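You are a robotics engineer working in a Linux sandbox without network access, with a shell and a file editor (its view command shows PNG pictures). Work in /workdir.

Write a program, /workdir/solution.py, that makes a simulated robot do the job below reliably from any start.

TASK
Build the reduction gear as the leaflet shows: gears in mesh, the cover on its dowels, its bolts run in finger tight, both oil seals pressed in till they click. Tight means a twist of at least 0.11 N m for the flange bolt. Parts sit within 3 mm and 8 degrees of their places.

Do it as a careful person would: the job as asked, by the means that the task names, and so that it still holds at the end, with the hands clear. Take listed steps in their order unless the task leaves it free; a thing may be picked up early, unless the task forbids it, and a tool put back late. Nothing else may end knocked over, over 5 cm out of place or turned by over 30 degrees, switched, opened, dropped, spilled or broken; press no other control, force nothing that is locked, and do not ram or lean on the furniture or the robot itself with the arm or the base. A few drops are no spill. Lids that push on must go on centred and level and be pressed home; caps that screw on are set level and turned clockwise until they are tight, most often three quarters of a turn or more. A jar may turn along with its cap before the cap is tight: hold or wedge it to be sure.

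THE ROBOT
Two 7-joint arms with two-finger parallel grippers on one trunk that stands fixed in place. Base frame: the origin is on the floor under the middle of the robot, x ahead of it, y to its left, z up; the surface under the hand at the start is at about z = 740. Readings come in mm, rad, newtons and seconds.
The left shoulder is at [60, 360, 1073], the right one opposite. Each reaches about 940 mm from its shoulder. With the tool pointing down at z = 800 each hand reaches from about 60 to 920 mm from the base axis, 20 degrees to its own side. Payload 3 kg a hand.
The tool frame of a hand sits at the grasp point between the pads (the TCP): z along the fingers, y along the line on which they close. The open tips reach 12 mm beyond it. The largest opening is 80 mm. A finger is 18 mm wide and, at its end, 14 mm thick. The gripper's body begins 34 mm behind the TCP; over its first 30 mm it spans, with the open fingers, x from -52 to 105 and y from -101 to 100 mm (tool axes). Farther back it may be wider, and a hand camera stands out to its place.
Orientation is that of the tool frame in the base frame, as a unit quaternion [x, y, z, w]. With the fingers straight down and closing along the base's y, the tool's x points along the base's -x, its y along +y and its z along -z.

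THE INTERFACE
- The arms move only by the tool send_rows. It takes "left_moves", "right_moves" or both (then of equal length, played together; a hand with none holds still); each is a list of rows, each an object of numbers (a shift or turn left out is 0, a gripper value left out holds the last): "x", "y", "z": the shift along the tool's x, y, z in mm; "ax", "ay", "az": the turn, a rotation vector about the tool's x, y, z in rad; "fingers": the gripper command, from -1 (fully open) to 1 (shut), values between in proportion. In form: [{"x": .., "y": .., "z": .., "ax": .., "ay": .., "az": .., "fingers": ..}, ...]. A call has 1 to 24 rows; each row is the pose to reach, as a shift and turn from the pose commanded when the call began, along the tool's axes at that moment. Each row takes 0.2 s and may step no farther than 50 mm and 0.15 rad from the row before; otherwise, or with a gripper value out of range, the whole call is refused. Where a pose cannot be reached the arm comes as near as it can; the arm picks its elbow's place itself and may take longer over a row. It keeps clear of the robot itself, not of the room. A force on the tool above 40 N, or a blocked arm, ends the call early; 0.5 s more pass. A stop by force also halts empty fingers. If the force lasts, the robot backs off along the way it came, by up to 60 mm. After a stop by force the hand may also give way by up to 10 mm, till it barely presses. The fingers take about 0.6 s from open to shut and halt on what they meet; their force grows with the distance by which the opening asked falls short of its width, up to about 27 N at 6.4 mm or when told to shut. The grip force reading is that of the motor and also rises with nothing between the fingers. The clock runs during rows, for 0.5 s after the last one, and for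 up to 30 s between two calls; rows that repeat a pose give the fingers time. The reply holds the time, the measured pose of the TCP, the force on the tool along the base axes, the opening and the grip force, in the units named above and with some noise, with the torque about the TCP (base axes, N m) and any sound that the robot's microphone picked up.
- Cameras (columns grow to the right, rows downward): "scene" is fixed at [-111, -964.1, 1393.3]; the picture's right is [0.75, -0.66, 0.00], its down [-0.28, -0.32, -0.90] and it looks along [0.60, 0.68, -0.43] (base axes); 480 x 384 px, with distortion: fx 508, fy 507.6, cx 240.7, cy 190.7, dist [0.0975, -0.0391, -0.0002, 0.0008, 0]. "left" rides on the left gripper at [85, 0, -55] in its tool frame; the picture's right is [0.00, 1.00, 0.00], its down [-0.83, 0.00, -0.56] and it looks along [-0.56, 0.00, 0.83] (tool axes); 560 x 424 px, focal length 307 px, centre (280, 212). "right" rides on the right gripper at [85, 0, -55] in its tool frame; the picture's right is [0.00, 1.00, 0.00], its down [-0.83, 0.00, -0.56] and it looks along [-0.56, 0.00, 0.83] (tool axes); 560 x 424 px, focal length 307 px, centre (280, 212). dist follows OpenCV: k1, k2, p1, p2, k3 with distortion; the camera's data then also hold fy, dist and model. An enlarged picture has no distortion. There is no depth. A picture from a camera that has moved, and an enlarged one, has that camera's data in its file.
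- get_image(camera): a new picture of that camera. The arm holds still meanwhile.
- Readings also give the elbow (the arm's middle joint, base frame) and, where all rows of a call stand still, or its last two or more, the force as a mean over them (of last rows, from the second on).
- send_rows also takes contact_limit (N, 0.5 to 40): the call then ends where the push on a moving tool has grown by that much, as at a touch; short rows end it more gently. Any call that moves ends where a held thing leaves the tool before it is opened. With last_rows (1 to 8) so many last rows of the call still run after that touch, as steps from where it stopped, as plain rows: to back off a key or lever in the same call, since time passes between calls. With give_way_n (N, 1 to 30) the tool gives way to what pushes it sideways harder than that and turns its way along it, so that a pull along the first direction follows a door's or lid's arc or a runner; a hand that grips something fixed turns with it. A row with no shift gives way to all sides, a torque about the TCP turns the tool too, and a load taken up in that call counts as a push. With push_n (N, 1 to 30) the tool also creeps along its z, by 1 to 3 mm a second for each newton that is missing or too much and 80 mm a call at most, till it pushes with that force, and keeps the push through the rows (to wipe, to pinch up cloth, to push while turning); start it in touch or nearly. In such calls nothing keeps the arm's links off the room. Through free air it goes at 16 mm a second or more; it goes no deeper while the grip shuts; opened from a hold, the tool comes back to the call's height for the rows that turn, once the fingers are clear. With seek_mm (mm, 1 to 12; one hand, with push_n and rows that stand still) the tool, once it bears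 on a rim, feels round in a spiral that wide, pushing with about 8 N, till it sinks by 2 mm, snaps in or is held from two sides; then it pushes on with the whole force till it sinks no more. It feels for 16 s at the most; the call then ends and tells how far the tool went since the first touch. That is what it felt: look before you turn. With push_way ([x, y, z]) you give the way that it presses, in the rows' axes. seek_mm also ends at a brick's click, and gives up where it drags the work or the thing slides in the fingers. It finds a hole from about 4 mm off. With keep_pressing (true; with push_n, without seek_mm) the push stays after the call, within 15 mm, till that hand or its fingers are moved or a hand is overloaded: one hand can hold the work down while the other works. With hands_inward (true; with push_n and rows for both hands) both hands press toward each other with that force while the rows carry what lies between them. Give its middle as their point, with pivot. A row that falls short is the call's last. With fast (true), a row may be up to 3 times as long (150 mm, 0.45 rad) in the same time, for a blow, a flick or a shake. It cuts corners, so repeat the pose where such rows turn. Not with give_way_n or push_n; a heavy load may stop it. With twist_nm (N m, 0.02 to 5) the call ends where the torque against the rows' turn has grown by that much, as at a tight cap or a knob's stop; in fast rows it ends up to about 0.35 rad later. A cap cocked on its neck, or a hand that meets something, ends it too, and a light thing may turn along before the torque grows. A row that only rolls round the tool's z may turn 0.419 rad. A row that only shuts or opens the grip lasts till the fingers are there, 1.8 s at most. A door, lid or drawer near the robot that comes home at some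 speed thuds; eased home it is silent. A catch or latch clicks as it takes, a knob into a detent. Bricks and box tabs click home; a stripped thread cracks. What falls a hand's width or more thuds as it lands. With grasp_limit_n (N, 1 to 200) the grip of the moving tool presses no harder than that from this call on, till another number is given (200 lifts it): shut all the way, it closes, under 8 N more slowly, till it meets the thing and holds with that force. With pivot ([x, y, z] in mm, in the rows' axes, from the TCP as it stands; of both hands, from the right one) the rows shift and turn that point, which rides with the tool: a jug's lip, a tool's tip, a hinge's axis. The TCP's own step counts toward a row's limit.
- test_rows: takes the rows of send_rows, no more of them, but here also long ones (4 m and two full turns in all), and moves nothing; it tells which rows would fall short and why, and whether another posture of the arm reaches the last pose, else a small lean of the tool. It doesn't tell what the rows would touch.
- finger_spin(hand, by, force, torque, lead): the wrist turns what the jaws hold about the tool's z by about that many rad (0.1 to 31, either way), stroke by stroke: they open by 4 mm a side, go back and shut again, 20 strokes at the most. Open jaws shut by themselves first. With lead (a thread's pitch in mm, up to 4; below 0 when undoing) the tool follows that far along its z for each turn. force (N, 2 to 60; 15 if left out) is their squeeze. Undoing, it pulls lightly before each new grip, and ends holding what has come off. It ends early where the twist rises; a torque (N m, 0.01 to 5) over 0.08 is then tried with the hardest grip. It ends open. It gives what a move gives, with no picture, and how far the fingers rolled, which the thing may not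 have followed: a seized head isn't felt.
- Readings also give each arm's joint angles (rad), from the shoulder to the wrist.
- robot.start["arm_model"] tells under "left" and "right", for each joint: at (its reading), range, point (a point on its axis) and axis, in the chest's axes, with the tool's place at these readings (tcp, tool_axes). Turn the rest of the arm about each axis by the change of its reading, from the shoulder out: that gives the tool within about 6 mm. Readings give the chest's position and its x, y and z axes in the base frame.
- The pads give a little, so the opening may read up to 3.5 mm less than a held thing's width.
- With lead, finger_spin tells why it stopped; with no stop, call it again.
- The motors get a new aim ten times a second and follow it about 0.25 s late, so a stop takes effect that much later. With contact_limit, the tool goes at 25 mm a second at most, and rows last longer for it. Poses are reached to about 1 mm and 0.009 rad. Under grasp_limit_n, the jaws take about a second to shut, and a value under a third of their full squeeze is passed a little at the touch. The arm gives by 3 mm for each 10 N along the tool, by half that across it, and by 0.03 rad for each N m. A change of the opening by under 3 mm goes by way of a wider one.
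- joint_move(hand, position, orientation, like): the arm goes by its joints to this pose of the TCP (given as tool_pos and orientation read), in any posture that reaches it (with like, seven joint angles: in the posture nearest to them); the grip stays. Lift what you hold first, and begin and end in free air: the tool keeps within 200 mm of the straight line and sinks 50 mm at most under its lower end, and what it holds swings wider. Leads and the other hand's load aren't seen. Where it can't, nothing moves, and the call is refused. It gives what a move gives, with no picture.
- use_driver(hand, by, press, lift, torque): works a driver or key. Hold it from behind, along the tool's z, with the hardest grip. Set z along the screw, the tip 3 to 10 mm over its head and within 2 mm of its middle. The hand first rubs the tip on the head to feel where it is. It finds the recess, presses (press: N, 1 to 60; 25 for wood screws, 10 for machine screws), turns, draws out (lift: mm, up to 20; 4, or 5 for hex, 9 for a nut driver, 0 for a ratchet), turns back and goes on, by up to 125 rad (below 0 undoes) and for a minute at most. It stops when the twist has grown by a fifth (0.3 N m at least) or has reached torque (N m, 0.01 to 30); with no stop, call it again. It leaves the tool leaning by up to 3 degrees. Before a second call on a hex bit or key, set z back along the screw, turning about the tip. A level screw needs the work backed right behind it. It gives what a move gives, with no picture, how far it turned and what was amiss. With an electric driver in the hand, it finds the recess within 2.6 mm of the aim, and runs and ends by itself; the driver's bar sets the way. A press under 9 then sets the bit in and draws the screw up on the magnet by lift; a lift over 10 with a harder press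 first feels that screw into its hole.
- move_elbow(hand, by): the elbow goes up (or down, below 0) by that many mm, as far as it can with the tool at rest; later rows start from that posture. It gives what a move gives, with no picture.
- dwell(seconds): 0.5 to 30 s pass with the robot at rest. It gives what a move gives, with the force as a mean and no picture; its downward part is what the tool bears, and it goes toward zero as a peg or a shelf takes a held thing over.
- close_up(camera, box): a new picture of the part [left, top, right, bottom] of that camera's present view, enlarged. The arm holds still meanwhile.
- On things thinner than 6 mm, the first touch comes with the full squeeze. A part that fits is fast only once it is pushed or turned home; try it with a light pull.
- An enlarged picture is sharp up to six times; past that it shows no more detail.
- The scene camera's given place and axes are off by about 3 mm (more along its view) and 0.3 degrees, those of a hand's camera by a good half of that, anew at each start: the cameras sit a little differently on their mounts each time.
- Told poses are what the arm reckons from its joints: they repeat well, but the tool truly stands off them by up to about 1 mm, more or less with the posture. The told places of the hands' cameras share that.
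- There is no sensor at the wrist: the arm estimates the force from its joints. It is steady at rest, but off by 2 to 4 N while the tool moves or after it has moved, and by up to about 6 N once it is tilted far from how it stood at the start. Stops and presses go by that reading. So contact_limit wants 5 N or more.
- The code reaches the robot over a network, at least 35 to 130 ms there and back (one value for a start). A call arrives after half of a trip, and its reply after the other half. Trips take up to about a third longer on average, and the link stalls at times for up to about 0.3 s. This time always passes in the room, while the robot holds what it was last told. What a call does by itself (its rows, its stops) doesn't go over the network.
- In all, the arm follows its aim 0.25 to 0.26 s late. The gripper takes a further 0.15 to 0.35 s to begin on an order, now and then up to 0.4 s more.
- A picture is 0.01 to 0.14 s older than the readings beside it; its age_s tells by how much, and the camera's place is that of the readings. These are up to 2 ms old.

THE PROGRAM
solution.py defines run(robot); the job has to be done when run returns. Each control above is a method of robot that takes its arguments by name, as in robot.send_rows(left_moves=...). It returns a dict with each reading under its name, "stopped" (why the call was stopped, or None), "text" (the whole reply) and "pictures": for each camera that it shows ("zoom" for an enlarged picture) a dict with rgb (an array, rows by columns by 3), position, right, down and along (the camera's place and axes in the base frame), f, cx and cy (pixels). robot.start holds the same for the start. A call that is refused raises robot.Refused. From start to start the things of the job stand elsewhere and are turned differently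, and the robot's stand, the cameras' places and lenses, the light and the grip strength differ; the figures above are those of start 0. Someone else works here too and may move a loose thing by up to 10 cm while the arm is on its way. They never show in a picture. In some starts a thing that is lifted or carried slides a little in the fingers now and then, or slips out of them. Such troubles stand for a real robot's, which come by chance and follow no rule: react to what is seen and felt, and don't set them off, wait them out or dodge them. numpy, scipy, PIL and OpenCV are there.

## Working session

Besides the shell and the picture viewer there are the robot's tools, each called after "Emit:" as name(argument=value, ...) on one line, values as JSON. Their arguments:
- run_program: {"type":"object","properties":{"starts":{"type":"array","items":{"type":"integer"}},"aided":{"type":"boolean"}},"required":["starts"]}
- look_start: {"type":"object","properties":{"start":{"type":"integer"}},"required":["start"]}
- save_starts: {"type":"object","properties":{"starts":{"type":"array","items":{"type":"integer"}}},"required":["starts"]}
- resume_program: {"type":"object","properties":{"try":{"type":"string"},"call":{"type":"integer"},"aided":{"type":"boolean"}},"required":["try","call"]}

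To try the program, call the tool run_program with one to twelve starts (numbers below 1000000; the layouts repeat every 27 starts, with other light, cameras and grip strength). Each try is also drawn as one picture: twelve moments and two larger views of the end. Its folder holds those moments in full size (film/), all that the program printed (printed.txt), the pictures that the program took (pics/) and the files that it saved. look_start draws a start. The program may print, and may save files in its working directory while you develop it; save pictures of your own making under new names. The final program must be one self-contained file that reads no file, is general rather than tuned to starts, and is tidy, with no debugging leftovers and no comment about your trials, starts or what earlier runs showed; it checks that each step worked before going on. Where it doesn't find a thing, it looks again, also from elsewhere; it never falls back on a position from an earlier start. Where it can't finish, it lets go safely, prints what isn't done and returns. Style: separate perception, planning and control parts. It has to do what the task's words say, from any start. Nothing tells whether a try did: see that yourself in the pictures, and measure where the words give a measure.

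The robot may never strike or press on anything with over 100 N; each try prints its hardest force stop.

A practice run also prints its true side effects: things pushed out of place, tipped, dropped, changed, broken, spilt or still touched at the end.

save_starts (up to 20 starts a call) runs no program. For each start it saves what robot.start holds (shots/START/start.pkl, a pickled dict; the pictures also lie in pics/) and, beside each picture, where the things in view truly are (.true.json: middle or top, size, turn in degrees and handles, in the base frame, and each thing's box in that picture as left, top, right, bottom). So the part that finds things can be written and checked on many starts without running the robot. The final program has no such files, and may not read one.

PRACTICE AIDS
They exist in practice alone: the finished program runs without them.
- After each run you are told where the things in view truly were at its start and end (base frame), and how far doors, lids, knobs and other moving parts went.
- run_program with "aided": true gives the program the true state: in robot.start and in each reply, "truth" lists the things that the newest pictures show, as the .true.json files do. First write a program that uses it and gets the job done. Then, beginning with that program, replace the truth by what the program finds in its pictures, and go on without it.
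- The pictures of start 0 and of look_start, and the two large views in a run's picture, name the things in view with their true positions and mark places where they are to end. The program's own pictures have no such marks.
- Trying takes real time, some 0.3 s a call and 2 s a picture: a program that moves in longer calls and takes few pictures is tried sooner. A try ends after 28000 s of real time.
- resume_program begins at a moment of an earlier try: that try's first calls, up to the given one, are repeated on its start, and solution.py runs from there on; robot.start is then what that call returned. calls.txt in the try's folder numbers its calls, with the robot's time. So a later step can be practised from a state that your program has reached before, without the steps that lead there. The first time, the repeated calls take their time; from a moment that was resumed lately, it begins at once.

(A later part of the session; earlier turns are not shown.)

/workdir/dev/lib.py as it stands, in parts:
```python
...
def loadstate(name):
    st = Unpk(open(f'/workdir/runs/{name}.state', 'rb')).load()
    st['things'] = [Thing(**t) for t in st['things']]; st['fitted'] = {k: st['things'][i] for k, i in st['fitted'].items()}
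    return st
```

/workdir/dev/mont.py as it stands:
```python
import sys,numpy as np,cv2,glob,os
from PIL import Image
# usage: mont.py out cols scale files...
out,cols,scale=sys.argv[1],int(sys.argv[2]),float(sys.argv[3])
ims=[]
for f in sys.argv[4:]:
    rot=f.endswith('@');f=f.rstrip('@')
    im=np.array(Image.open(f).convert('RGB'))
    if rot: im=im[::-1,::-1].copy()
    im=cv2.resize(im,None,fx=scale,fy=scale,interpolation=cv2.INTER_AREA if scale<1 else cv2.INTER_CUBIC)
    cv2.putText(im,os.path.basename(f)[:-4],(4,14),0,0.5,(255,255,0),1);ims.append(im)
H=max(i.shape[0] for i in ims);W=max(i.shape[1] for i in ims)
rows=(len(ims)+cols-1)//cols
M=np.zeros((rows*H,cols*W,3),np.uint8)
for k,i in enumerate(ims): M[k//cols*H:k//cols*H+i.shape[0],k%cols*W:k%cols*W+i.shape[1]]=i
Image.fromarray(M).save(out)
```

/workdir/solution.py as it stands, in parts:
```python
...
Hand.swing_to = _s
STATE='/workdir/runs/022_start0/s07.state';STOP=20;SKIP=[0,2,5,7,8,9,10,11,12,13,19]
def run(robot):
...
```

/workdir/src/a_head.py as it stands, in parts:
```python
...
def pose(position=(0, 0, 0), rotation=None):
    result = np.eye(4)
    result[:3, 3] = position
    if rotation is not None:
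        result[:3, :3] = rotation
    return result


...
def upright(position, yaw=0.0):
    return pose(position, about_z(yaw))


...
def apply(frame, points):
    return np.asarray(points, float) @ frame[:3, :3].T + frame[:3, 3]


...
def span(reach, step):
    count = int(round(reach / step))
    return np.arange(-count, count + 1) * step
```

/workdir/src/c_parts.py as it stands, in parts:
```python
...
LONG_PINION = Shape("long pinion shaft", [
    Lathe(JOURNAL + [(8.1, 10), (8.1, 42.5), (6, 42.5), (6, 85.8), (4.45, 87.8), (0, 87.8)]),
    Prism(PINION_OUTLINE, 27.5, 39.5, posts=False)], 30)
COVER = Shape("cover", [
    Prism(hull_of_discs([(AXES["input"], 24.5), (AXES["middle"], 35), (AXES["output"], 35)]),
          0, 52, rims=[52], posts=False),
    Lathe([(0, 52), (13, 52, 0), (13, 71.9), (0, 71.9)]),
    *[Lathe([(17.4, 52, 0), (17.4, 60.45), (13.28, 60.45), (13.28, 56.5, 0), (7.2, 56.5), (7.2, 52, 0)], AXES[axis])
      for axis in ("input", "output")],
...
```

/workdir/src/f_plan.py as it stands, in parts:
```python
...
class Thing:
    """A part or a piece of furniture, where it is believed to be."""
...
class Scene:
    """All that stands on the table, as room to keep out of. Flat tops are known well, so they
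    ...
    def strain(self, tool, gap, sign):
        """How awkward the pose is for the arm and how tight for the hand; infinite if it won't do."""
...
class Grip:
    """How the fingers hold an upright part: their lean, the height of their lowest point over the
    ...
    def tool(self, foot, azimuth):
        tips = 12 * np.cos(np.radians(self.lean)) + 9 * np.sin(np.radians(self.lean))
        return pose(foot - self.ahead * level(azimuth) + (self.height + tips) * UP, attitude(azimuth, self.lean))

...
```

```bash
cd /workdir; cat src/h_job.py
```

```text
# ======================================================================================
# The job
# ======================================================================================

HOVER = 25.0


@dataclass
class Seat:
    """A part's place in the gear, and how it gets there. The heights are those of the part's foot
    over the base's face: at home, where the hand lets go, and where it first meets its seat.
    guide names the fitted part that leads it there, and mate the one whose teeth it meets."""
    name: str
    shape: Shape
    at: tuple
    home: float
    release: float
    entry: float
    grips: tuple
    guide: str = None
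    mate: str = None


def seats():
    floor = -POCKET_DEPTH
    long_top, short_top = floor + OUTPUT_SHAFT.height, floor + SHORT_PINION.height
    ring = tuple(Grip(lean, 4, 0, 32) for lean in (15, 22))
    pin = tuple(Grip(lean, 14, -2, 8) for lean in (18, 30))
    long = tuple(Grip(lean, 62, 0, 12) for lean in (16, 24))
    short = tuple(Grip(lean, 41, -2, 12) for lean in (16, 24))
    teeth = tuple(Grip(lean, 2, ahead, 55.3, 90 + 180 / GEAR_TEETH, 360 / GEAR_TEETH) for lean, ahead in ((22, 0), (32, 4), (38, 5), (44, 5)))
    sleeve = tuple(Grip(lean, 4, 0, 17.8) for lean in (20, 30))
    head = tuple(Grip(lean, 61.5, 0, 13, 90, 60) for lean in (10, 20, 28))
    lip = tuple(Grip(lean, 4, 0, 26) for lean in (15, 25))
    knob = tuple(Grip(lean, 61, 0, 26) for lean in (20, 26))
    shafts = {"input": "long pinion shaft", "middle": "short pinion shaft", "output": "output shaft"}
    return [
        *[Seat(f"lower {axis} bearing", BEARING, AXES[axis], floor, -3, 0, ring) for axis in ("middle", "output", "input")],
        *[Seat(f"{hole} dowel", DOWEL, at, -14, -10, 0, pin) for hole, at in DOWEL_HOLES.items()],
        Seat("short pinion shaft", SHORT_PINION, AXES["middle"], floor, floor + 1, floor + 10, short, "lower middle bearing"),
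        Seat("output shaft", OUTPUT_SHAFT, AXES["output"], floor, floor + 1, floor + 10, long, "lower output bearing"),
        Seat("lower gear", GEAR, AXES["output"], 7.5, 14.5, long_top, teeth, "output shaft", "short pinion shaft"),
        Seat("upper gear", GEAR, AXES["middle"], 22.5, 25.5, short_top, teeth, "short pinion shaft"),
        Seat("sleeve", SLEEVE, AXES["output"], 22.5, 37.5, long_top, sleeve, "output shaft"),
        Seat("long pinion shaft", LONG_PINION, AXES["input"], floor, floor + 1, floor + 12, long, "lower input bearing", "upper gear"),
        Seat("upper middle bearing", BEARING, AXES["middle"], 37.5, 41.5, short_top, ring, shafts["middle"]),
        *[Seat(f"upper {axis} bearing", BEARING, AXES[axis], 37.5, 47.5, long_top, ring, shafts[axis]) for axis in ("output", "input")],
        Seat("cover", COVER, AXES["middle"], 0, 1, long_top, knob),
        *[Seat(f"{hole} bolt", BOLT, at, -6, 0.5, 52, head, "cover") for hole, at in BOLT_HOLES.items()],
        *[Seat(f"{axis} seal", SEAL, AXES[axis], 56.5, 61.5, long_top, lip, shafts[axis]) for axis in ("output", "input")],
    ]


class Job:
    def __init__(self, robot):
        self.hands = {LEFT: Hand(robot, "left"), RIGHT: Hand(robot, "right")}
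        self.things, self.base = [], None
        self.fitted = {}

    # ---- getting about

    def travel(self, hand, goal, gap=None, load=None):
        """Goes over everything to the goal, or to where the hand is just clear above it."""
        if hand.twist > 1.4:
            self.straighten(hand)
        scene, points = Scene(self.things), hand_points(round(max(hand.gap, gap or 0)))
        if load is not None:
            points = np.vstack([points, load])
        arrival = points if gap is None else hand_points(round(gap))
        goal = within_reach(scene.raised(goal, arrival, 8), hand.sign, FULL_REACH)
        far = load is None and apart(hand.tool[:3, 3], goal[:3, 3]) > 90
        way = scene.route(hand.tool, goal, points, hand.sign, TABLE + (105 if far else 25))
        if hand.move(*way, gap=gap, step=45 if load is None else 30):
            raise Trouble(f"the {hand.side} hand was stopped on its way")

    def straighten(self, hand):
        """Unwinds the shoulder, whose joints creep against each other as the arm goes to and fro."""
        hand.nudge(max(TABLE + 190 - hand.tool[2, 3], 0) * UP)
        hand.swing_to(resting_pose(hand.sign))

    def call_on(self, sign):
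        """The hand of that side, in a plain posture and with the other one out of its way."""
        hand, other = self.hands[sign], self.hands[-sign]
        if apart(other.tool[:3, 3], resting_pose(-sign)[:3, 3]) > 20:
            self.travel(other, resting_pose(-sign))
        if hand.twist > 0.9:
            self.straighten(hand)
        return hand

    # ---- looking round

    def sweep(self, hand):
        views = []
        for x, y, lean in ((640, 370, 29), (850, 370, 42), (850, 110, 42), (640, 110, 29)):
            self.travel(hand, aimed_at(np.array([x, y * hand.sign, TABLE]), 305, 0, lean), OPEN)
            views.append(hand.look())
        return views

    def calibrate(self, hand, base):
        views = []
        for azimuth, lean, distance, aside in ((-40, 34, 190, 0), (0, 30, 240, -85), (0, 15, 240, 85), (45, 15, 195, 0), (110, 5, 200, 25)):
            middle = base[:3, 3] + (0, aside * hand.sign, 0)
            self.travel(hand, within_reach(aimed_at(middle, distance, azimuth * hand.sign, lean), hand.sign))
            views.append(hand.look(box_points(BASE, base, 8)))
        result = calibrate(views, base)
        if result is None:
            raise Trouble(f"the {hand.side} camera does not make out the base")
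        hand.correction, hand.base = result

    def survey(self):
        views = []
        for hand in self.hands.values():
            hand.move(pose((540, 330 * hand.sign, TABLE + 270), attitude(90 * hand.sign, 10)))
        for sign in self.hands:
            hand = self.call_on(sign)
            own = self.sweep(hand)
            self.calibrate(hand, find_base(own))
            for view in own:
                view.camera = view.told @ hand.correction
            views += own
        self.base = upright(np.mean([hand.base[:3, 3] for hand in self.hands.values()], axis=0), yaw_of(hand.base))
        self.things = [Thing(MOUNT, self.base), Thing(FIXTURE, self.base @ pose((0, -5, -BASE_HEIGHT)))]
        leaflet = find_leaflet(views, self.base)
        if leaflet is not None:
            self.things.append(Thing(LEAFLET, leaflet))
        self.take_stock(views)

    def take_stock(self, views):
        """Brings the places of the loose things up to date with what the views show."""
        for rack, frame in find_racks(views).items():
            known = next((thing for thing in self.things if thing.kind is rack), None)
            if known is None:
                self.things += [Thing(rack, frame)] + [Thing(shape, frame @ pose((0, y, RACK_FLOOR)), rack) for shape, y in rack.slots]
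            elif any(view.covers(frame[:3, 3], rack.blocks[0].half[1]) for view in views):
                change = frame @ inverse(known.frame)
                for thing in self.things:
                    if rack in (thing.kind, thing.rack):
                        thing.frame = change @ thing.frame
        found = [Thing(shape, fit.frame) for shape in (BEARING, GEAR, SEAL, SLEEVE) for fit in spot(views, shape)]
        cover = None if "cover" in self.fitted else find_cover(views)
        if cover is not None:
            found.append(Thing(COVER, cover))
        for shape in (BEARING, GEAR, SEAL, SLEEVE, COVER):
            for thing in self.loose(shape):
                again = any(other.kind is shape and apart(other.foot, thing.foot) < shape.radius for other in found)
                if again or (shape is COVER and cover is not None) or any(view.covers(thing.foot, shape.radius + 8) for view in views):
                    self.things.remove(thing)
        self.things += found

    # ---- fetching

    def loose(self, shape):
        return [thing for thing in self.things if thing.kind is shape and thing not in self.fitted.values()]

    def plan(self, seat, parts, signs=(LEFT, RIGHT)):
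        foot = apply(self.base, (*seat.at, seat.release))
        move = plan_move(self.things, parts, foot, self.yaws_for(seat), seat.grips, signs)
        if move is None:
            raise Trouble(f"no arm can bring the {seat.name} to its place")
        return move

    def yaws_for(self, seat):
        """The yaws that the part may have in its seat, with the cost of each; None if any will do."""
        if seat.shape is COVER:
            return np.array([yaw_of(self.base)]), np.zeros(1)
        if seat.shape is not GEAR and seat.mate is None:
            return None
        yaws = np.arange(0, 360, 0.25)
        costs = np.zeros(len(yaws))
        if seat.shape is GEAR:
            guide = self.fitted[seat.guide]
            costs += (wrap(yaws - yaw_of(guide.frame) - HEX_CORNER[guide.kind], 60) / 0.8) ** 2
        if seat.mate is not None:
            costs += (mesh_error(self.fitted[seat.mate], seat.shape, apply(self.base, (*seat.at, 0)), yaws) / 10) ** 2
        return yaws[costs < 30], costs[costs < 30]

    def inspect(self, hand, part, move):
        """Looks straight down on the part and corrects its pose."""
        rotation = attitude(move.pick, move.grip.lean)
        eye = part.foot + (part.kind.height + 120 + 2 * max(part.kind.radius - 30, 0)) * UP
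        self.travel(hand, pose(eye - rotation @ CAMERA_MOUNT[:3, 3], rotation), OPEN)
        view = hand.look(box_points(part.kind, part.frame, 9))
        fit = fit_standing([view], part.kind, upright(part.foot, yaw_of(part.frame)), 8)
        if fit.score < 0.35:
            raise Trouble(f"the {part.kind.name} is not where it was")
        part.frame = match_flats(view, part.kind, fit.frame)

    def pick(self, hand, part, move):
        """Takes the part; returns its pose in the tool's frame."""
        grip = move.grip
        axis = apply(part.frame, UP * (grip.height + 6)) * (1, 1, 0) + part.foot[2] * UP
        tool = grip.tool(axis, move.pick)
        self.travel(hand, shifted(tool, (part.kind.height - grip.height + 3) * UP), grip.opening)
        if hand.lower(tool, (4, 0), 8) > 1.5:
            raise Trouble(f"the fingers met something beside the {part.kind.name}")
        held = inverse(hand.tool) @ part.frame
        hand.set_gap(0, 8 if part.kind is SEAL else 200)
        if not -4.5 < hand.gap - grip.width < 2:
            raise Trouble(f"the fingers did not close on the {part.kind.name}")
        self.things.remove(part)
        hand.nudge((32 if part.rack else 12) * UP, step=12)
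        return shifted(held, (0, -apply(held, UP * (grip.height + 6))[1], 0))

    # ---- fitting

    def fitted_for(self, hand):
        """The fitted parts by name, each with its pose as that hand would see it."""
        return {name: (part.kind, hand.base @ inverse(self.base) @ part.frame) for name, part in self.fitted.items()}

    def find_entry(self, hand, seat, load):
        """Looks at the seat; returns the pose that the part has at its entry."""
        fitted, nominal = self.fitted_for(hand), hand.base @ pose((*seat.at, seat.entry))
        shape, frame = fitted.pop(seat.guide, (BASE, hand.base))
        mouth = apply(inverse(frame), nominal[:3, 3])
        if shape in (BASE, COVER):
            pivot = np.array([*mouth[:2], min(mouth[2], shape.height)])
            view = hand.look(apply(frame, pivot + ring_edge((0, 0), 48, 0)[::20, :3]))
            belief = Belief(frame, (1, 1, 0.6), (0.05, 0.05, 0.1), pivot)
        else:
            view = hand.look(box_points(shape, frame, 4))
            belief = Belief(frame, (0.7, 0.7, 0.6), (0.5, 0.5, 5 if shape.period else 0.01))
        fit = refine([view], shape, frame, belief, [load, *fitted.values()])
        return pose(apply(fit.frame, mouth), nominal[:3, :3]) if fit.score > 0.3 else nominal

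    def yaw_near(self, seat, yaw):
        choices = self.yaws_for(seat)
        if choices is None:
            return None
        yaws, costs = choices
        return yaws[np.argmin(costs + (wrap(yaws - yaw) / 2) ** 2)]

    def lower_in(self, hand, seat, tool, axis):
        """Lowers the part from its entry to where it is let go; a keyed part is tried at a few turns."""
        goal = shifted(tool, (seat.release - seat.entry) * UP)
        depth = seat.entry - seat.release
        high = hand.lower(goal, (depth + 12, depth + 6, depth + 1.5, 0))
        if high > 1.2:
            high = hand.lower(goal)
        for twist in (2.5, -2.5, 5, -5, 8, -8) if seat.shape is GEAR or seat.mate else ():
            if high < 1.2:
                break
            goal_turned = turned(goal, about_z(twist), axis)
            hand.nudge(2.5 * UP)
            hand.move(shifted(goal_turned, (high + 2.5) * UP))
            high = hand.lower(goal_turned)
        return high < 1.2

    def insert(self, hand, seat, move, held):
        """Brings the held part into its seat and lets go; returns the pose in which it was left."""
        grip, shape = move.grip, seat.shape
        above = hand.base @ pose((*seat.at, seat.entry + HOVER))
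        self.travel(hand, tool_to_set(held, above, move.place, grip.lean), load=apply(held, part_points(shape)))
        for attempt in range(3):
            view = hand.look(box_points(shape, hand.tool @ held, 5))
            held = fit_held(view, shape, held, grip.height + 5).frame
            entry = self.find_entry(hand, seat, (shape, hand.tool @ held))
            tool = tool_to_set(held, entry, move.place, grip.lean, self.yaw_near(seat, yaw_of(hand.tool @ held)))
            if self.lower_in(hand, seat, tool, entry[:3, 3]):
                break
            hand.move(shifted(tool, HOVER * UP), step=10)
        else:
            raise Trouble(f"the {shape.name} does not go in")
        left = upright(entry[:3, 3] + (seat.home - seat.entry) * UP, yaw_of(hand.tool @ held))
        hand.set_gap(grip.loose)
        hand.nudge(max(shape.height - grip.height + 12, seat.entry - seat.release) * UP, step=15, gap=grip.loose)
        return left

    def confirm(self, hand, seat, frame):
        shape, others = seat.shape, [(SLAB, hand.base), *self.fitted_for(hand).values()]
        view = hand.look(box_points(shape, frame, 4))
        yaws = span(6 if shape.period > 60 else shape.period / 2, 2)
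        guesses = [frame @ upright(rise * UP, yaw) for rise in np.arange(-3, seat.release - seat.home + 3, 1.0) for yaw in yaws]
        fit = best_fit([view], shape, guesses, 1, Belief(frame, (0.2, 0.2, 5), (1, 1, 100 if shape.period else 0.01)), others)
        yaw = yaw_of(fit.frame if shape is GEAR else match_flats(view, shape, fit.frame, others))
        self.fitted[seat.name] = Thing(shape, upright(apply(self.base, (*seat.at, seat.home)), yaw))
        self.things.append(self.fitted[seat.name])

    def run_in(self, seat):
        """Turns the bolt a sixth of a turn at a time, about its own axis, till it is tight."""
        bolt = self.fitted[seat.name]
        feet = [apply(self.base, (*seat.at, height)) for height in (seat.release, seat.home)]
        stance = plan_stance([thing for thing in self.things if thing is not bolt], feet, seat.grips, 22, span(30, 15))
        print('stance', stance)
        hand, grip = self.call_on(stance.sign), stance.grip
        frame = hand.base @ upright((*seat.at, 0), yaw_of(bolt.frame))
        self.travel(hand, shifted(grip.tool(frame[:3, 3], stance.place), 22 * UP), 22)
        view = hand.look(box_points(BOLT, frame, 4)[-12:])
        guesses = [frame @ upright(rise * UP, yaw) for rise in np.arange(-8, 3, 1.0) for yaw in span(30, 3)]
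        fit = best_fit([view], BOLT, guesses, 1, Belief(frame, (0.5, 0.5, 5), (0.3, 0.3, 100), UP * 65), [self.fitted_for(hand)["cover"]])
        foot = apply(fit.frame, UP * 65) - UP * 65
        start = stance.place + wrap(yaw_of(fit.frame) + grip.phase - stance.place, 60)
        hand.move(shifted(grip.tool(foot, start), 12 * UP))
        hand.lower(grip.tool(foot, start), (4, 0))
        for stroke in range(45):
            hand.set_gap(0)
            foot = foot - (start - stance.place + 30) / 360 * 1.25 * UP
            before = np.array(hand.reply[f"{hand.side}_torque"])
            stopped = hand.move(grip.tool(foot, stance.place - 30), twist_nm=0.25)
            print(stroke, hand.gap, hand.force, before, hand.reply[f"{hand.side}_torque"], round(azimuth_of(hand.tool, hand.sign)), (hand.tool - grip.tool(foot, 0))[:3, 3])
            hand.set_gap(22)
            if stopped:
                break
            start = stance.place + 30
            hand.move(grip.tool(foot, start))
        hand.nudge(22 * UP, step=10)
        self.things.remove(bolt)
        self.confirm(hand, seat, upright((*foot[:2], hand.base[2, 3] + seat.home)))

    def press(self, seat, force):
        part = self.fitted[seat.name]
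        grips = [Grip(lean, seat.shape.height, 12 * np.sin(np.radians(lean)) - 9 * np.cos(np.radians(lean)), 15) for lean in (8, 16, 24)]
        others = [thing for thing in self.things if thing is not part and apart(thing.foot, part.foot) > 2 or thing.kind is COVER]
        stance = plan_stance(others, [apply(self.base, (*seat.at, seat.home))], grips, 16)
        print('stance', stance)
        hand = self.call_on(stance.sign)
        entry = hand.base @ pose((*seat.at, seat.entry))
        tool = stance.grip.tool(entry[:3, 3] + (seat.home - seat.entry) * UP, stance.place)
        self.travel(hand, shifted(tool, 30 * UP), 16)
        hand.lower(tool, (22, 16, 0))
        for k in range(5):
            hand.lower(shifted(tool, -2 * UP), limit=8)
            if hand.force[2] > force:
                break
        hand.nudge(30 * UP, step=10)
        self.things.remove(part)
        self.confirm(hand, seat, hand.base @ pose((*seat.at, seat.home)))

    def recover(self, hand):
        hand.set_gap(min(hand.gap + 6, OPEN))
        hand.nudge(40 * UP, step=15)
        self.take_stock(self.sweep(hand))

    def mount(self, seat):
        for attempt in range(4):
            move = self.plan(seat, self.loose(seat.shape))
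            hand, part = self.call_on(move.sign), move.part
            try:
                self.inspect(hand, part, move)
                move = self.plan(seat, [part], [hand.sign])
                held = self.pick(hand, part, move)
            except Trouble as trouble:
                print(f"{seat.name}: {trouble}")
                if part.rack is None:
                    self.things.remove(part)
                self.recover(hand)
                continue
            self.confirm(hand, seat, self.insert(hand, seat, move, held))
            if seat.shape is BOLT:
                self.run_in(seat)
            if seat.shape is SEAL:
                self.press(seat, 25)
            return
        raise Trouble(f"the {seat.name} could not be fitted")
```

```bash
cd /workdir; cat dev/hook.py dev/x_run.py dev/go.sh dev/build.sh dev/last.sh dev/lib.py dev/t_plan.py
```

```text
# ---------------- development hook (not part of the final program) ----------------
import sys, pickle, os, time, traceback, io
from PIL import Image
np.set_printoptions(precision=2, suppress=True, linewidth=170)
class DEV: n = 0; t = 0; pic = 0; base = np.eye(4); last_rows = 0; tests = False; verbose = True
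class Spy:
    def __init__(s, robot):
        s._r = robot; s.Refused = robot.Refused; s.start = robot.start; DEV.t = robot.start['time_s']
    def __getattr__(s, name):
        f = getattr(s._r, name)
        def call(**kw):
            rep = f(**kw); DEV.n += 1; DEV.t = rep.get('time_s', DEV.t)
            if name == 'send_rows': DEV.last_rows = DEV.n
            extra = [l for l in rep['text'].split('\n') if l and not l.startswith(('left_', 'right_', 'chest', 'time_s')) and 'joints allow' not in l]
            if name not in ('close_up', 'get_image') and (rep.get('stopped') or extra) and (name != 'test_rows' or DEV.tests):
                
                msg = ' | '.join(extra).replace('; the commanded pose now lies on the row\'s line, as far along as the tool got', '').replace('the force on the tool changed by as much as was asked', 'touch')
                if not (name == 'send_rows' and msg.endswith('touch') and len(extra) == 1): print(f'    [{DEV.n} {name} t={DEV.t}]', msg[:500])
            return rep
        return call
def keep(view, name):
    pickle.dump({k: v for k, v in dict(view.__dict__, _slopes={}, _maps={}).items() if k not in ('tones', 'free_pixels')}, open(name + '.pkl', 'wb'))
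def rel(frame):
    f = inverse(DEV.base) @ frame
    return f'{f[:3,3]} yaw {yaw_of(f):.1f} tilt {np.degrees(f[:2,2])}'
def draw(view, shape, frame, others, name):
    im = np.clip(255 * (view.rgb / 255.) ** .8, 0, 255).astype(np.uint8)
    P, D = visible_edges(view, shape, frame, others)
    if len(P):
        o = apply(frame, P); u = view.project(o); off, su = view.nearest_edges(u, view.normals(o, D @ frame[:3, :3].T), 2)
        for p, s in zip(u, su * np.exp(-(off / 2) ** 2)): cv2.circle(im, tuple(int(a) for a in np.round(p * 16)), 12, (0, 255, 0) if s > .4 else (255, 0, 0), -1, cv2.LINE_AA, 4)
    Image.fromarray(im).save(name + '.jpg', quality=88)
_depth = [0]
def _logged(f, kind):
    def g(views, shape, *a, **k):
        _depth[0] += 1
        try: fit = f(views, shape, *a, **k)
        finally: _depth[0] -= 1
        if _depth[0] == 0 and shape is not BASE or (_depth[0] == 0 and DEV.base[2, 3]):
            view = views if kind == 'held' else views[-1]
            frame = view.tool @ fit.frame if kind == 'held' else fit.frame
            others = k.get('others', next((x for x in a if isinstance(x, list) and x and isinstance(x[0], tuple)), ()))
            name = f'v{DEV.n:04d}_{DEV.pic}'; DEV.pic += 1
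            draw(view, shape, frame, others, name); keep(view, name)
            if kind == 'held':
                d = view.tool @ a[0]; az = view.tool[:3, 1]; A = np.array([np.cross(az, UP), az, UP]); p = UP * a[1]
                print(f'  {name} held {shape.name} {fit.score:.2f} moved {A @ (apply(frame, p) - apply(d, p))} turned {np.degrees(A @ turn_of(frame[:3,:3] @ d[:3,:3].T))} gap {view.gap}')
            else: print(f'  {name} {kind} {shape.name} {fit.score:.2f} {rel(frame)}')
        return fit
    return g
refine, best_fit, fit_standing, fit_held = _logged(refine, 'refine'), _logged(best_fit, 'best'), _logged(fit_standing, 'standing'), _logged(fit_held, 'held')
_move, _gap, _plan = Hand.move, Hand.set_gap, plan_move
def _m(self, *goals, **k):
    r = _move(self, *goals, **k)
    e = self.tool[:3, 3] - goals[-1][:3, 3]
    if DEV.verbose and 'contact_limit' not in k and (r or np.linalg.norm(e) > 4):
        print(f'  {DEV.n} move {self.side} z {self.tool[2,3]-DEV.base[2,3]:.1f} err {e} F {self.force} T {self.reply[self.side+"_torque"]} gap {self.gap}', {a: b for a, b in k.items() if a not in ('step', 'rest', 'gap')})
    return r
def _g(self, gap, *a, **k):
    p = self.tool[:3, 3].copy(); _gap(self, gap, *a, **k)
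    if DEV.verbose: print(f'  {DEV.n} gap {gap} -> {self.gap} gf {self.reply[self.side+"_gripper_force"]} F {self.force}')
_lower = Hand.lower
def _l(self, goal, *a, **k):
    r = _lower(self, goal, *a, **k)
    if DEV.verbose: print(f'  {DEV.n} lower err {self.tool[:3,3]-goal[:3,3]} F {self.force}')
    return r
Hand.move, Hand.set_gap, Hand.lower = _m, _g, _l
KINDS = {k.name: k for k in list(globals().values()) if isinstance(k, (Shape, Furniture))}
class Pk(pickle.Pickler):
    def persistent_id(s, o): return o.name if isinstance(o, (Shape, Furniture)) else None
class Unpk(pickle.Unpickler):
    def persistent_load(s, name): return KINDS[name]
def dump(job, name):
    hand = job.hands[LEFT]; hand.robot.dwell(seconds=0.5)
    things = job.things
    st = dict(n=DEV.n, things=[dict(t.__dict__) for t in things], fitted={k: things.index(t) for k, t in job.fitted.items() if t in things}, base=job.base,
              hands={s: (h.correction, h.base) for s, h in job.hands.items()})
    with open(name + '.state', 'wb') as f: Pk(f).dump(st)
    print('STATE', name, 'call', DEV.n, 't', DEV.t, 'wall', round(time.time() - T0))
def restore(job, path):
    st = Unpk(open(path, 'rb')).load(); DEV.n = st['n']
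    job.things = [Thing(**t) for t in st['things']]; job.fitted = {k: job.things[i] for k, i in st['fitted'].items()}
    job.base = DEV.base = st['base']
    for s, h in job.hands.items(): h.correction, h.base = st['hands'][s]
def begin(robot):
    global T0; T0 = time.time()
    sys.stdout = open('log.txt', 'w', buffering=1)
    return Spy(robot)
_pick = Job.pick
def _p(self, hand, part, move, *a, **k):
    DEV.base = hand.base
    print(f'  plan {hand.side} strain {move.strain:.1f} lean {move.grip.lean} pick {move.pick:.0f} place {move.place:.0f}')
    return _pick(self, hand, part, move, *a, **k)
Job.pick = _p
def joints(h): return np.array(h.reply[h.side + '_joint angles'])

_sw = Hand.swing_to
def _s(self, goal):
    a = joints(self); _sw(self, goal); print('  straighten', a, joints(self))
Hand.swing_to = _s
def run(robot):
    robot = begin(robot); job = Job(robot)
    try:
        if STATE: restore(job, STATE)
        else:
            job.survey(); DEV.base = job.base
            for h in job.hands.values(): print(h.side, h.correction[:3, 3], turn_of(h.correction[:3, :3]) * 1000, h.base[:3, 3], round(yaw_of(h.base), 2))
            print('; '.join(f'{t.kind.name} {t.foot[0]:.0f},{t.foot[1]:.0f},{yaw_of(t.frame):.0f}' for t in job.things))
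            dump(job, 's00')
        for i, seat in enumerate(seats()):
            if seat.name in job.fitted or i in globals().get('SKIP', ()): continue
            if i >= STOP: break
            print('==', seat.name); job.mount(seat); dump(job, f's{i+1:02d}')
    except Exception: traceback.print_exc(file=sys.stdout)
#!/bin/bash
# go.sh STATE STOP [experiment]
cd /workdir; if [ "$1" = "-" ]; then S=None; else S="'/workdir/runs/$1.state'"; fi
echo "STATE=$S;STOP=$2;SKIP=[$SKIP]" > /tmp/opts.py; dev/build.sh /tmp/opts.py ${3:-dev/x_run.py}
#!/bin/bash
# build.sh [experiment.py]
cd /workdir
if [ -z "$1" ]; then cat src/[a-y]_*.py > solution.py; else cat src/[a-y]_*.py dev/hook.py "$@" > solution.py; fi
python -c "import ast;ast.parse(open('solution.py').read())" && wc -l solution.py
#!/bin/bash
cd /workdir; d=$(ls -d runs/* | tail -1); [ -n "$2" ] && d=$(ls -d runs/$2* | tail -1); echo $d; cut -c1-${1:-260} $d/log.txt
import sys,glob,pickle,json,os
_src=''.join(open(f).read() for f in sorted(glob.glob('/workdir/src/[a-y]_*.py')))
exec(compile(_src,'all','exec'))
from PIL import Image
np.set_printoptions(precision=2,suppress=True,linewidth=170)
def corr(dl):
    dl=np.array(dl,float);return pose(dl[:3],turn(-dl[3:]/1000))
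ML=corr([-0.91,-1.57,0.8,-0.11,-0.92,3.06]);MR=corr([-1.01,-0.2,-0.12,-0.43,-1.48,3.71])
def loadpic(f):
    if f.endswith('.pkl'): return pickle.load(open(f,'rb'))
    d=json.load(open(f[:-4]+'.json'));d['rgb']=np.array(Image.open(f).convert('RGB'));return d
def overlay(view,shape,frame,others=(),sc=1.0,crop=False,text=None):
    im=np.clip(255*(view.rgb/255.)**.8,0,255).astype(np.uint8)
    im=cv2.resize(im,None,fx=sc,fy=sc,interpolation=cv2.INTER_CUBIC)
    P,D=visible_edges(view,shape,frame,others)
    if len(P):
        o=apply(frame,P);u=view.project(o);off,su=view.nearest_edges(u,view.normals(o,D@frame[:3,:3].T),2)
        u=(u+.5)*sc-.5
        for p,s in zip(u,su*np.exp(-(off/2)**2)): cv2.circle(im,tuple(int(a) for a in np.round(p*16)),12,(0,255,0) if s>.4 else (255,0,0),-1,cv2.LINE_AA,4)
        if crop:
            a=np.maximum(u.min(0)-20,0).astype(int);b=(u.max(0)+20).astype(int);im=im[a[1]:b[1],a[0]:b[0]].copy()
    if text: cv2.putText(im,text,(3,13),0,0.45,(255,255,0),1)
    return im
def sheet(ims,out,W=1900):
    rows=[[]];w=0
    for i in ims:
        if w+i.shape[1]>W and rows[-1]: rows.append([]);w=0
        rows[-1].append(i);w+=i.shape[1]
    H=[max(i.shape[0] for i in r) for r in rows];M=np.zeros((sum(H),max(sum(i.shape[1] for i in r) for r in rows),3),np.uint8);y=0
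    for r,h in zip(rows,H):
        x=0
        for i in r: M[y:y+i.shape[0],x:x+i.shape[1]]=i;x+=i.shape[1]
        y+=h
    Image.fromarray(M).save(out)
def loadview(f,M=None):
    v=View.__new__(View);v.__dict__=pickle.load(open(f,'rb'))
    if M is not None: v.camera=v.told@M
    return v
def label(im,t):
    im=im.copy();cv2.putText(im,t,(3,13),0,0.45,(255,255,0),1);return im
def truth(st): return json.load(open(f'/workdir/shots/{st}/pics/000_scene.true.json'))['things']
KINDS = {k.name: k for k in list(globals().values()) if isinstance(k, (Shape, Furniture))}
class Unpk(pickle.Unpickler):
    def persistent_load(s, name): return KINDS[name]
def loadstate(name):
    st = Unpk(open(f'/workdir/runs/{name}.state', 'rb')).load()
    st['things'] = [Thing(**t) for t in st['things']]; st['fitted'] = {k: st['things'][i] for k, i in st['fitted'].items()}
    return st
from lib import *
import time
B=upright((790,0,764));D=5
def at(xy,h): return apply(B,(*xy,h))
fixed=[Thing(FIXTURE,upright((790,-5,740))),Thing(MOUNT,B),Thing(LEAFLET,upright((885,50,740)))]
def report(name,things,shape,foot,grips,signs=(1,-1)):
    sc=Scene(fixed+things+[Thing(shape,upright(foot))])
    for g in grips:
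        for s in signs:
            r=[(a,sc.strain(g.tool(foot,a),g.loose+6,s)) for a in span(150,10)]
            r=[f'{a:.0f}:{c:.0f}' for a,c in r if c<1e3]
            print(name,'L' if s>0 else 'R',g.lean,g.height,g.ahead,' '.join(r))
T=[]
def put(S,xy,h): T.append(Thing(S,upright(at(xy,h))))
A=AXES
put(BEARING,A['output'],-D);put(BEARING,A['input'],-D)
t=time.time();report('bearing mid',T,BEARING,at(A['middle'],-D+2),[Grip(15,4,-2,32)]);print(time.time()-t)
put(BEARING,A['middle'],-D)
for k in DOWEL_HOLES: report('dowel '+k,T,DOWEL,at(DOWEL_HOLES[k],-10),[Grip(l,14,0,8) for l in (15,25)],(-1,));put(DOWEL,DOWEL_HOLES[k],-12)
report('out',T,OUTPUT_SHAFT,at(A['output'],-D),[Grip(15,62,0,12)],(1,));put(OUTPUT_SHAFT,A['output'],-D)
report('short',T,SHORT_PINION,at(A['middle'],-D),[Grip(15,40,0,12)],(1,));put(SHORT_PINION,A['middle'],-D)
for up in (0,7): report(f'gear1+{up}',T,GEAR,at(A['output'],-D+12.5+up),[Grip(l,2,u,55.6) for l,u in ((32,6),(38,5),(44,5))])
put(GEAR,A['output'],-D+12.5)
report('gear2',T,GEAR,at(A['middle'],-D+27.5+3),[Grip(l,2,u,55.6) for l,u in ((20,0),(32,4))],(1,));put(GEAR,A['middle'],-D+27.5)
report('sleeve',T,SLEEVE,at(A['output'],-D+27.5+15),[Grip(l,3,0,17.8) for l in (20,35)],(-1,));put(SLEEVE,A['output'],-D+27.5)
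report('long',T,LONG_PINION,at(A['input'],-D),[Grip(15,62,0,12)],(1,));put(LONG_PINION,A['input'],-D)
report('upper mid',T,BEARING,at(A['middle'],-D+42.5),[Grip(15,2,-2,32)],(1,));put(BEARING,A['middle'],-D+42.5)
for k in ('output','input'): report('upper '+k,T,BEARING,at(A[k],-D+42.5+2),[Grip(15,2,-2,32)],(1,));put(BEARING,A[k],-D+42.5)
report('cover',T,COVER,at((0,0),0),[Grip(l,h,0,26) for l,h in ((15,55),(20,55),(20,61))],(-1,));put(COVER,(0,0),0)
for k in BOLT_HOLES: report('bolt '+k,T,BOLT,at(BOLT_HOLES[k],-3),[Grip(l,61,0,13) for l in (0,6,12,18)])
for k in ('output','input'): report('seal '+k,T,SEAL,at(A[k],58),[Grip(l,3,-2,26) for l in (15,25)],(-1,))
```

View /workdir/start0/pics/000_scene.png

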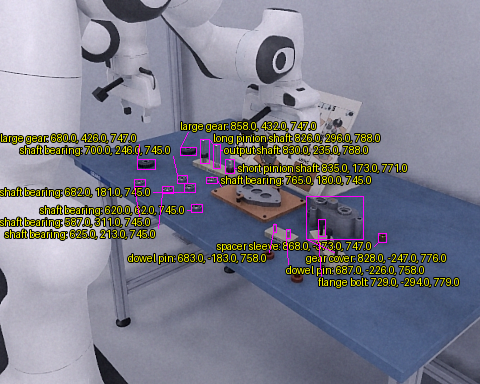

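```bash
cd /workdir; ls runs; ls runs/023_start0 runs/022_start0 | head -80; dev/last.sh; python - <<'E'
import json
for st in range(20):
    T=json.load(open(f'/workdir/shots/{st}/pics/000_scene.true.json'))['things']
    if st==0:
        for t in T: print({k:v for k,v in t.items() if k!='box'})
    print(st,[(t['name'][:8],[round(x) for x in t['centre'][:2]],round(t.get('yaw',0))) for t in T if any(k in t['name'] for k in ('cover','base','leaflet'))])
E
```

```text
002_start1
003_start0
004_start0
005_start0
006_start0
007_start0
008_start0
008_start1
008_start2
009_start0
010_start0
010_start3
010_start4
010_start5
010_start6
010_start7
011_start0
012_start0
013_start0
014_start0
015_start0
016_start0
017_start0
018_start0
019_start0
020_start0
021_start6
022_start0
023_start0
runs/022_start0:
calls.txt
film
film.png
log.txt
pics
printed.txt
s00.state
s02.state
s04.state
s05.state
s07.state
solution.py
v0040_0.jpg
v0040_0.pkl
v0043_1.jpg
v0043_1.pkl
v0050_2.jpg
v0050_2.pkl
v0051_3.jpg
v0051_3.pkl
v0058_4.jpg
v0058_4.pkl
v0061_5.jpg
v0061_5.pkl
v0068_6.jpg
v0068_6.pkl
v0069_7.jpg
v0069_7.pkl
v0076_8.jpg
v0076_8.pkl
v0079_9.jpg
v0079_9.pkl
v0086_10.jpg
v0086_10.pkl
v0087_11.jpg
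v0087_11.pkl
v0094_12.jpg
v0094_12.pkl
v0098_13.jpg
v0098_13.pkl
v0105_14.jpg
v0105_14.pkl
v0106_15.jpg
v0106_15.pkl
v0113_16.jpg
v0113_16.pkl
v0117_17.jpg
v0117_17.pkl
v0131_18.jpg
v0131_18.pkl
v0133_19.jpg
v0133_19.pkl
v0143_20.jpg
v0143_20.pkl
v0147_21.jpg
v0147_21.pkl
v0157_22.jpg
v0157_22.pkl
v0159_23.jpg
v0159_23.pkl
v0169_24.jpg
v0169_24.pkl

runs/023_start0:
calls.txt
film
film.png
log.txt
pics
printed.txt
solution.py
v0117_0.jpg
v0117_0.pkl
v0131_1.jpg
v0131_1.pkl
runs/023_start0
== cover
  v0117_0 standing cover 0.81 [  40.52 -240.7   -22.99] yaw 2.4 tilt [-0.02  0.03]
  plan right strain 28.8 lean 26 pick -39 place -42
  120 lower err [0.01 0.   0.59] F [-0.2  0.1  0. ]
  121 gap 0 -> 0.0 gf 20.9 F [0.  0.1 0.1]
cover: the fingers did not close on the cover
  122 gap 6.0 -> 5.9 gf 0.0 F [-0.1 -0.1  0.1]
  v0131_1 best cover 0.78 [ 138.37 -253.78  -23.07] yaw 0.4 tilt [-0.17  0.01]
Traceback (most recent call last):
  File "solution.py", line 1645, in run
    print('==', seat.name); job.mount(seat); dump(job, f's{i+1:02d}')
                            ~~~~~~~~~^^^^^^
  File "solution.py", line 1511, in mount
    move = self.plan(seat, self.loose(seat.shape))
  File "solution.py", line 1335, in plan
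    raise Trouble(f"no arm can bring the {seat.name} to its place")
<run_path>.Trouble: no arm can bring the cover to its place
{'name': 'shaft bearing', 'centre': [620.0, 62.0, 745.0], 'size': [32.0, 32.0, 10.0], 'yaw': -61.0, 'tilt': 0, 'foot_top_z': [740.0, 750.0]}
{'name': 'shaft bearing', 'centre': [682.0, 181.0, 745.0], 'size': [32.0, 32.0, 10.0], 'yaw': -107.0, 'tilt': 0, 'foot_top_z': [740.0, 750.0]}
{'name': 'shaft bearing', 'centre': [765.0, 180.0, 745.0], 'size': [32.0, 32.0, 10.0], 'yaw': -81.0, 'tilt': 0, 'foot_top_z': [740.0, 750.0]}
{'name': 'shaft bearing', 'centre': [700.0, 246.0, 745.0], 'size': [32.0, 32.0, 10.0], 'yaw': -123.0, 'tilt': 0, 'foot_top_z': [740.0, 750.0]}
{'name': 'shaft bearing', 'centre': [587.0, 311.0, 745.0], 'size': [32.0, 32.0, 10.0], 'yaw': -123.0, 'tilt': 0, 'foot_top_z': [740.0, 750.0]}
{'name': 'shaft bearing', 'centre': [625.0, 213.0, 745.0], 'size': [32.0, 32.0, 10.0], 'yaw': -109.0, 'tilt': 0, 'foot_top_z': [740.0, 750.0]}
{'name': 'long pinion shaft', 'centre': [826.0, 296.0, 788.0], 'size': [27.0, 27.0, 88.0], 'yaw': -86.0, 'tilt': 0, 'foot_top_z': [744.0, 832.0]}
{'name': 'short pinion shaft', 'centre': [835.0, 173.0, 771.0], 'size': [27.0, 27.0, 53.0], 'yaw': -86.0, 'tilt': 0, 'foot_top_z': [744.0, 797.0]}
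{'name': 'output shaft', 'centre': [830.0, 235.0, 788.0], 'size': [20.0, 20.0, 88.0], 'yaw': -86.0, 'tilt': 0, 'foot_top_z': [744.0, 832.0]}
{'name': 'large gear', 'centre': [680.0, 426.0, 747.0], 'size': [56.0, 55.0, 15.0], 'yaw': -55.0, 'tilt': 0, 'foot_top_z': [740.0, 755.0]}
{'name': 'large gear', 'centre': [858.0, 432.0, 747.0], 'size': [56.0, 55.0, 15.0], 'yaw': -112.0, 'tilt': 0, 'foot_top_z': [740.0, 755.0]}
{'name': 'spacer sleeve', 'centre': [868.0, -373.0, 747.0], 'size': [18.0, 18.0, 15.0], 'yaw': -71.0, 'tilt': 0, 'foot_top_z': [740.0, 755.0]}
{'name': 'gear cover', 'centre': [828.0, -247.0, 776.0], 'size': [173.0, 100.0, 72.0], 'yaw': -88.0, 'tilt': 0, 'foot_top_z': [740.0, 812.0]}
{'name': 'dowel pin', 'centre': [683.0, -183.0, 758.0], 'size': [8.0, 8.0, 28.0], 'yaw': -85.0, 'tilt': 0, 'foot_top_z': [744.0, 772.0]}
{'name': 'dowel pin', 'centre': [687.0, -226.0, 758.0], 'size': [8.0, 8.0, 28.0], 'yaw': -85.0, 'tilt': 0, 'foot_top_z': [744.0, 772.0]}
{'name': 'flange bolt', 'centre': [729.0, -294.0, 779.0], 'size': [17.0, 17.0, 70.0], 'yaw': -119.0, 'tilt': 0, 'foot_top_z': [744.0, 814.0]}
0 [('gear cov', [828, -247], -88)]
1 [('gear cov', [869, -271], -94)]
2 [('gear cov', [842, -253], -83)]
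3 [('gear cov', [865, -270], -93)]
4 [('gear cov', [844, -243], -104)]
5 [('gear cov', [865, -247], -98)]
6 [('gear cov', [842, -264], -82)]
7 [('gear cov', [888, -251], -95)]
8 [('gear cov', [881, -250], -71)]
9 [('gear cov', [876, -256], -88)]
10 [('gear cov', [846, -269], -92)]
11 [('gear cov', [852, -238], -73)]
12 [('gear cov', [894, -242], -86)]
13 [('gear cov', [854, -254], -120)]
14 [('gear cov', [819, -232], -90)]
15 [('gear cov', [844, -263], -88)]
16 [('gear cov', [881, -259], -92)]
17 [('gear cov', [860, -244], -68)]
18 [('gear cov', [836, -233], -90)]
19 [('gear cov', [886, -281], -98)]
```

```bash
cd /workdir; cat > dev/t_cover.py <<'E'
from lib import *
import time
st=loadstate('022_start0/s07');B=st['base']
things=st['things'];print([(t.kind.name,t.foot.round()) for t in things])
cov=[t for t in things if t.kind is COVER][0]
things.append(Thing(LONG_PINION,B@pose((0,38.3,-5))))
foot=apply(B,(0,0,1))
there=Scene(things+[Thing(COVER,upright(foot))])
for h in (54,57,61):
  for lean in (12,20,26,34,42):
    g=Grip(lean,h,0,26)
    for s in (1,-1):
        r=[(a,there.strain(g.tool(foot,a),g.loose+2,s)) for a in span(150,8)]
        print(h,lean,s,' '.join(f'{a:.0f}:{c:.0f}' for a,c in r if c<1e3))
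cov.frame=upright((926,-254,740),0)
here=Scene(things)
for lean in (26,34,42):
    g=Grip(lean,61,0,26)
    r=[(a,here.strain(g.tool(cov.foot,a),g.opening,-1)) for a in span(150,8)]
    print('pick',lean,' '.join(f'{a:.0f}:{c:.0f}' for a,c in r if c<1e3))
E
cd dev; python t_cover.py
```

```text
[('base and its clamps', array([789.,   1., 764.])), ('fixture', array([789.,  -4., 740.])), ('leaflet', array([916.,  81., 740.])), ('bolt rack', array([ 705., -336.,  740.])), ('bolt', array([ 729., -294.,  744.])), ('bolt', array([ 705., -336.,  744.])), ('bolt', array([ 681., -378.,  744.])), ('dowel rack', array([ 685., -202.,  740.])), ('shaft rack', array([830., 235., 740.])), ('long pinion shaft', array([827., 297., 744.])), ('short pinion shaft', array([833., 173., 744.])), ('bearing', array([681., 178., 740.])), ('bearing', array([700., 247., 740.])), ('bearing', array([623., 214., 740.])), ('bearing', array([766., 180., 740.])), ('bearing', array([585., 316., 740.])), ('gear', array([680., 426., 740.])), ('gear', array([857., 432., 740.])), ('seal', array([ 602., -245.,  740.])), ('seal', array([ 586., -350.,  740.])), ('sleeve', array([ 867., -371.,  740.])), ('cover', array([ 830., -240.,  741.])), ('bearing', array([789., -38., 759.])), ('dowel', array([789.,  72., 750.])), ('dowel', array([745., -19., 750.])), ('output shaft', array([789., -38., 759.]))]
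54 12 1 -56:26
54 12 -1 56:26
54 20 1 -56:28
54 20 -1 56:28
54 26 1 -56:28
54 26 -1 56:28
54 34 1 -56:26
54 34 -1 56:26
54 42 1 
54 42 -1 
57 12 1 -56:17
57 12 -1 56:17
57 20 1 -56:17 -48:24 48:40
57 20 -1 -48:41 48:24 56:17
57 26 1 -56:17 -48:17 -40:33 40:35 48:28
57 26 -1 -48:29 -40:34 40:34 48:17 56:17
57 34 1 -56:17 -48:25 48:32
57 34 -1 -48:33 48:25 56:17
57 42 1 -56:34
57 42 -1 56:35
61 12 1 -56:17 -48:17 -40:35 40:50
61 12 -1 -40:51 40:35 48:17 56:17
61 20 1 -56:17 -48:17 -40:17 40:20 48:32
61 20 -1 -48:33 -40:21 40:17 48:17 56:17
61 26 1 -56:17 -48:17 -40:16 40:17 48:27
61 26 -1 -48:28 -40:17 40:16 48:17 56:17
61 34 1 -56:17 -48:17 -40:36 40:37 48:24
61 34 -1 -48:25 -40:37 40:36 48:17 56:17
61 42 1 -56:17 -48:32 48:39
61 42 -1 -48:39 48:33 56:17
pick 26 
pick 34 32:29
pick 42 -32:36 32:29
```

```bash
cd /workdir; dev/last.sh 220 020 | tail -60; ls runs/020_start0/*.jpg | tail -12
```

```text
== upper middle bearing
  v0281_0 standing bearing 0.83 [-88.71 245.45 -23.31] yaw -0.1 tilt [-0.02  0.02]
  plan left strain 22.9 lean 15 pick 6 place -48
  284 lower err [ 0.2  -0.24 -0.24] F [ 0.7 -0.7  1.7]
  285 gap 0 -> 30.4 gf 26.9 F [ 0.7 -0.7  1.8]
  v0288_1 held bearing 0.82 moved [-0.45 -0.04 -0.11] turned [-0.24  0.16  0.  ] gap 30.4
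  v0289_2 refine short pinion shaft 0.68 [ 0.44 -0.38 -4.9 ] yaw -10.9 tilt [-0.38  0.57]
  293 lower err [-0.2  -0.07  0.13] F [3.1 0.4 1.6]
  294 gap 36.0 -> 36.3 gf 0.1 F [2.6 0.4 2. ]
  v0296_3 best bearing 0.76 [ 0.01  0.   36.1 ] yaw -53.9 tilt [-0.91  0.06]
STATE s12 call 297 t 449.2 wall 42
== upper output bearing
  v0299_4 standing bearing 0.87 [-107.29  181.07  -23.71] yaw -0.0 tilt [-0.03  0.04]
  plan left strain 22.9 lean 15 pick 0 place -20
  302 lower err [ 0.08 -0.03  0.1 ] F [2.  0.6 1.1]
  303 gap 0 -> 30.8 gf 27.2 F [1.9 0.6 1.2]
  v0306_5 held bearing 0.78 moved [-0.24 -0.01  0.35] turned [-0.09  0.09  0.  ] gap 30.8
  v0307_6 refine output shaft 0.02 [ -0.04 -38.4   -5.  ] yaw -10.6 tilt [0.   0.02]
  311 lower err [ 0.13 -0.06 -0.16] F [-0.4  1.9  1.3]
  312 gap 36.0 -> 35.9 gf 0.0 F [-0.6  1.8  1.2]
  v0314_7 best bearing 0.11 [ -0.02 -38.33  36.77] yaw -19.6 tilt [ 0.29 -0.27]
STATE s13 call 315 t 473.8 wall 83
== upper input bearing
  v0317_8 standing bearing 0.85 [-201.69  311.71  -23.5 ] yaw -0.0 tilt [ 0.01 -0.03]
  plan left strain 22.2 lean 15 pick 12 place -8
  320 lower err [-0.12 -0.56  0.4 ] F [1.4 1.4 2. ]
  321 gap 0 -> 30.4 gf 26.6 F [1.3 1.3 1.6]
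  v0324_9 held bearing 0.77 moved [-0.64  0.04 -0.77] turned [-0.07 -0.02 -0.  ] gap 30.0
  v0325_10 refine long pinion shaft 0.63 [-0.52 38.86 -4.91] yaw -13.2 tilt [0.13 0.02]
  329 lower err [ 0.47 -0.12  0.43] F [2.  0.1 1.5]
  330 gap 36.0 -> 35.9 gf 0.1 F [1.8 0.1 1.9]
  v0332_11 best bearing 0.82 [ 0.11 38.43 38.38] yaw -19.8 tilt [ 0.35 -0.16]
STATE s14 call 333 t 499.0 wall 125
== cover
  v0336_12 standing cover 0.82 [  40.74 -240.11  -23.46] yaw 2.5 tilt [-0.02  0.01]
  plan right strain 28.8 lean 26 pick -40 place -42
  339 lower err [-0.45 -0.16 -0.05] F [-0.2  1.  -1.1]
  340 gap 0 -> 27.7 gf 27.3 F [-0.4  1.1 -1.2]
  v0343_13 held cover 0.73 moved [-1.16 -0.11 -0.5 ] turned [ 0.36 -0.14  0.02] gap 27.7
  v0344_14 refine base 0.97 [-0.21 -0.2   0.01] yaw -0.0 tilt [-0. -0.]
  348 lower err [-0.26  0.05 14.75] F [-0.2  1.4 -5.5]
  349 lower err [-0.36 -0.35 13.45] F [-0.6  1.  -5.7]
  v0351_15 held cover 0.71 moved [-0.13  0.05 -2.66] turned [ 1.94 -7.86 -5.21] gap 27.3
  v0352_16 refine base 0.98 [-0.33  0.01  0.01] yaw 0.0 tilt [-0. -0.]
  356 lower err [-0.88 -0.36 12.94] F [-1.1 -0.2 -5.9]
  357 lower err [-0.18 -0.06 12.04] F [-0.6  0.1 -4.9]
  v0359_17 held cover 0.73 moved [ 0.55 -0.01  0.09] turned [-0.31 -6.83 -2.16] gap 27.3
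  v0360_18 refine base 0.74 [-0.29  0.21  0.  ] yaw 0.0 tilt [-0. -0.]
  364 lower err [ 0.15 -0.24  2.15] F [ 0.   0.1 -3.1]
  365 lower err [ 0.05 -0.14  2.05] F [ 0.7 -1.4  1.2]
Traceback (most recent call last):
  File "solution.py", line 1571, in run
    print('==', seat.name); job.mount(seat); dump(job, f's{i+1:02d}')
                            ~~~~~~~~~^^^^^^
  File "solution.py", line 1454, in mount
    return self.confirm(hand, seat, self.insert(hand, seat, move, held))
                                    ~~~~~~~~~~~^^^^^^^^^^^^^^^^^^^^^^^^
  File "solution.py", line 1421, in insert
    raise Trouble(f"the {shape.name} does not go in")
<run_path>.Trouble: the cover does not go in
runs/020_start0/v0314_7.jpg
runs/020_start0/v0317_8.jpg
runs/020_start0/v0324_9.jpg
runs/020_start0/v0325_10.jpg
runs/020_start0/v0332_11.jpg
runs/020_start0/v0336_12.jpg
runs/020_start0/v0343_13.jpg
runs/020_start0/v0344_14.jpg
runs/020_start0/v0351_15.jpg
runs/020_start0/v0352_16.jpg
runs/020_start0/v0359_17.jpg
runs/020_start0/v0360_18.jpg
```

```bash
cd /workdir; python dev/mont.py /tmp/m.png 2 1.5 runs/020_start0/v0336_12.jpg runs/020_start0/v0343_13.jpg runs/020_start0/v0344_14.jpg runs/020_start0/v0351_15.jpg; ls pics | head -50
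```

```text
(no output)
```

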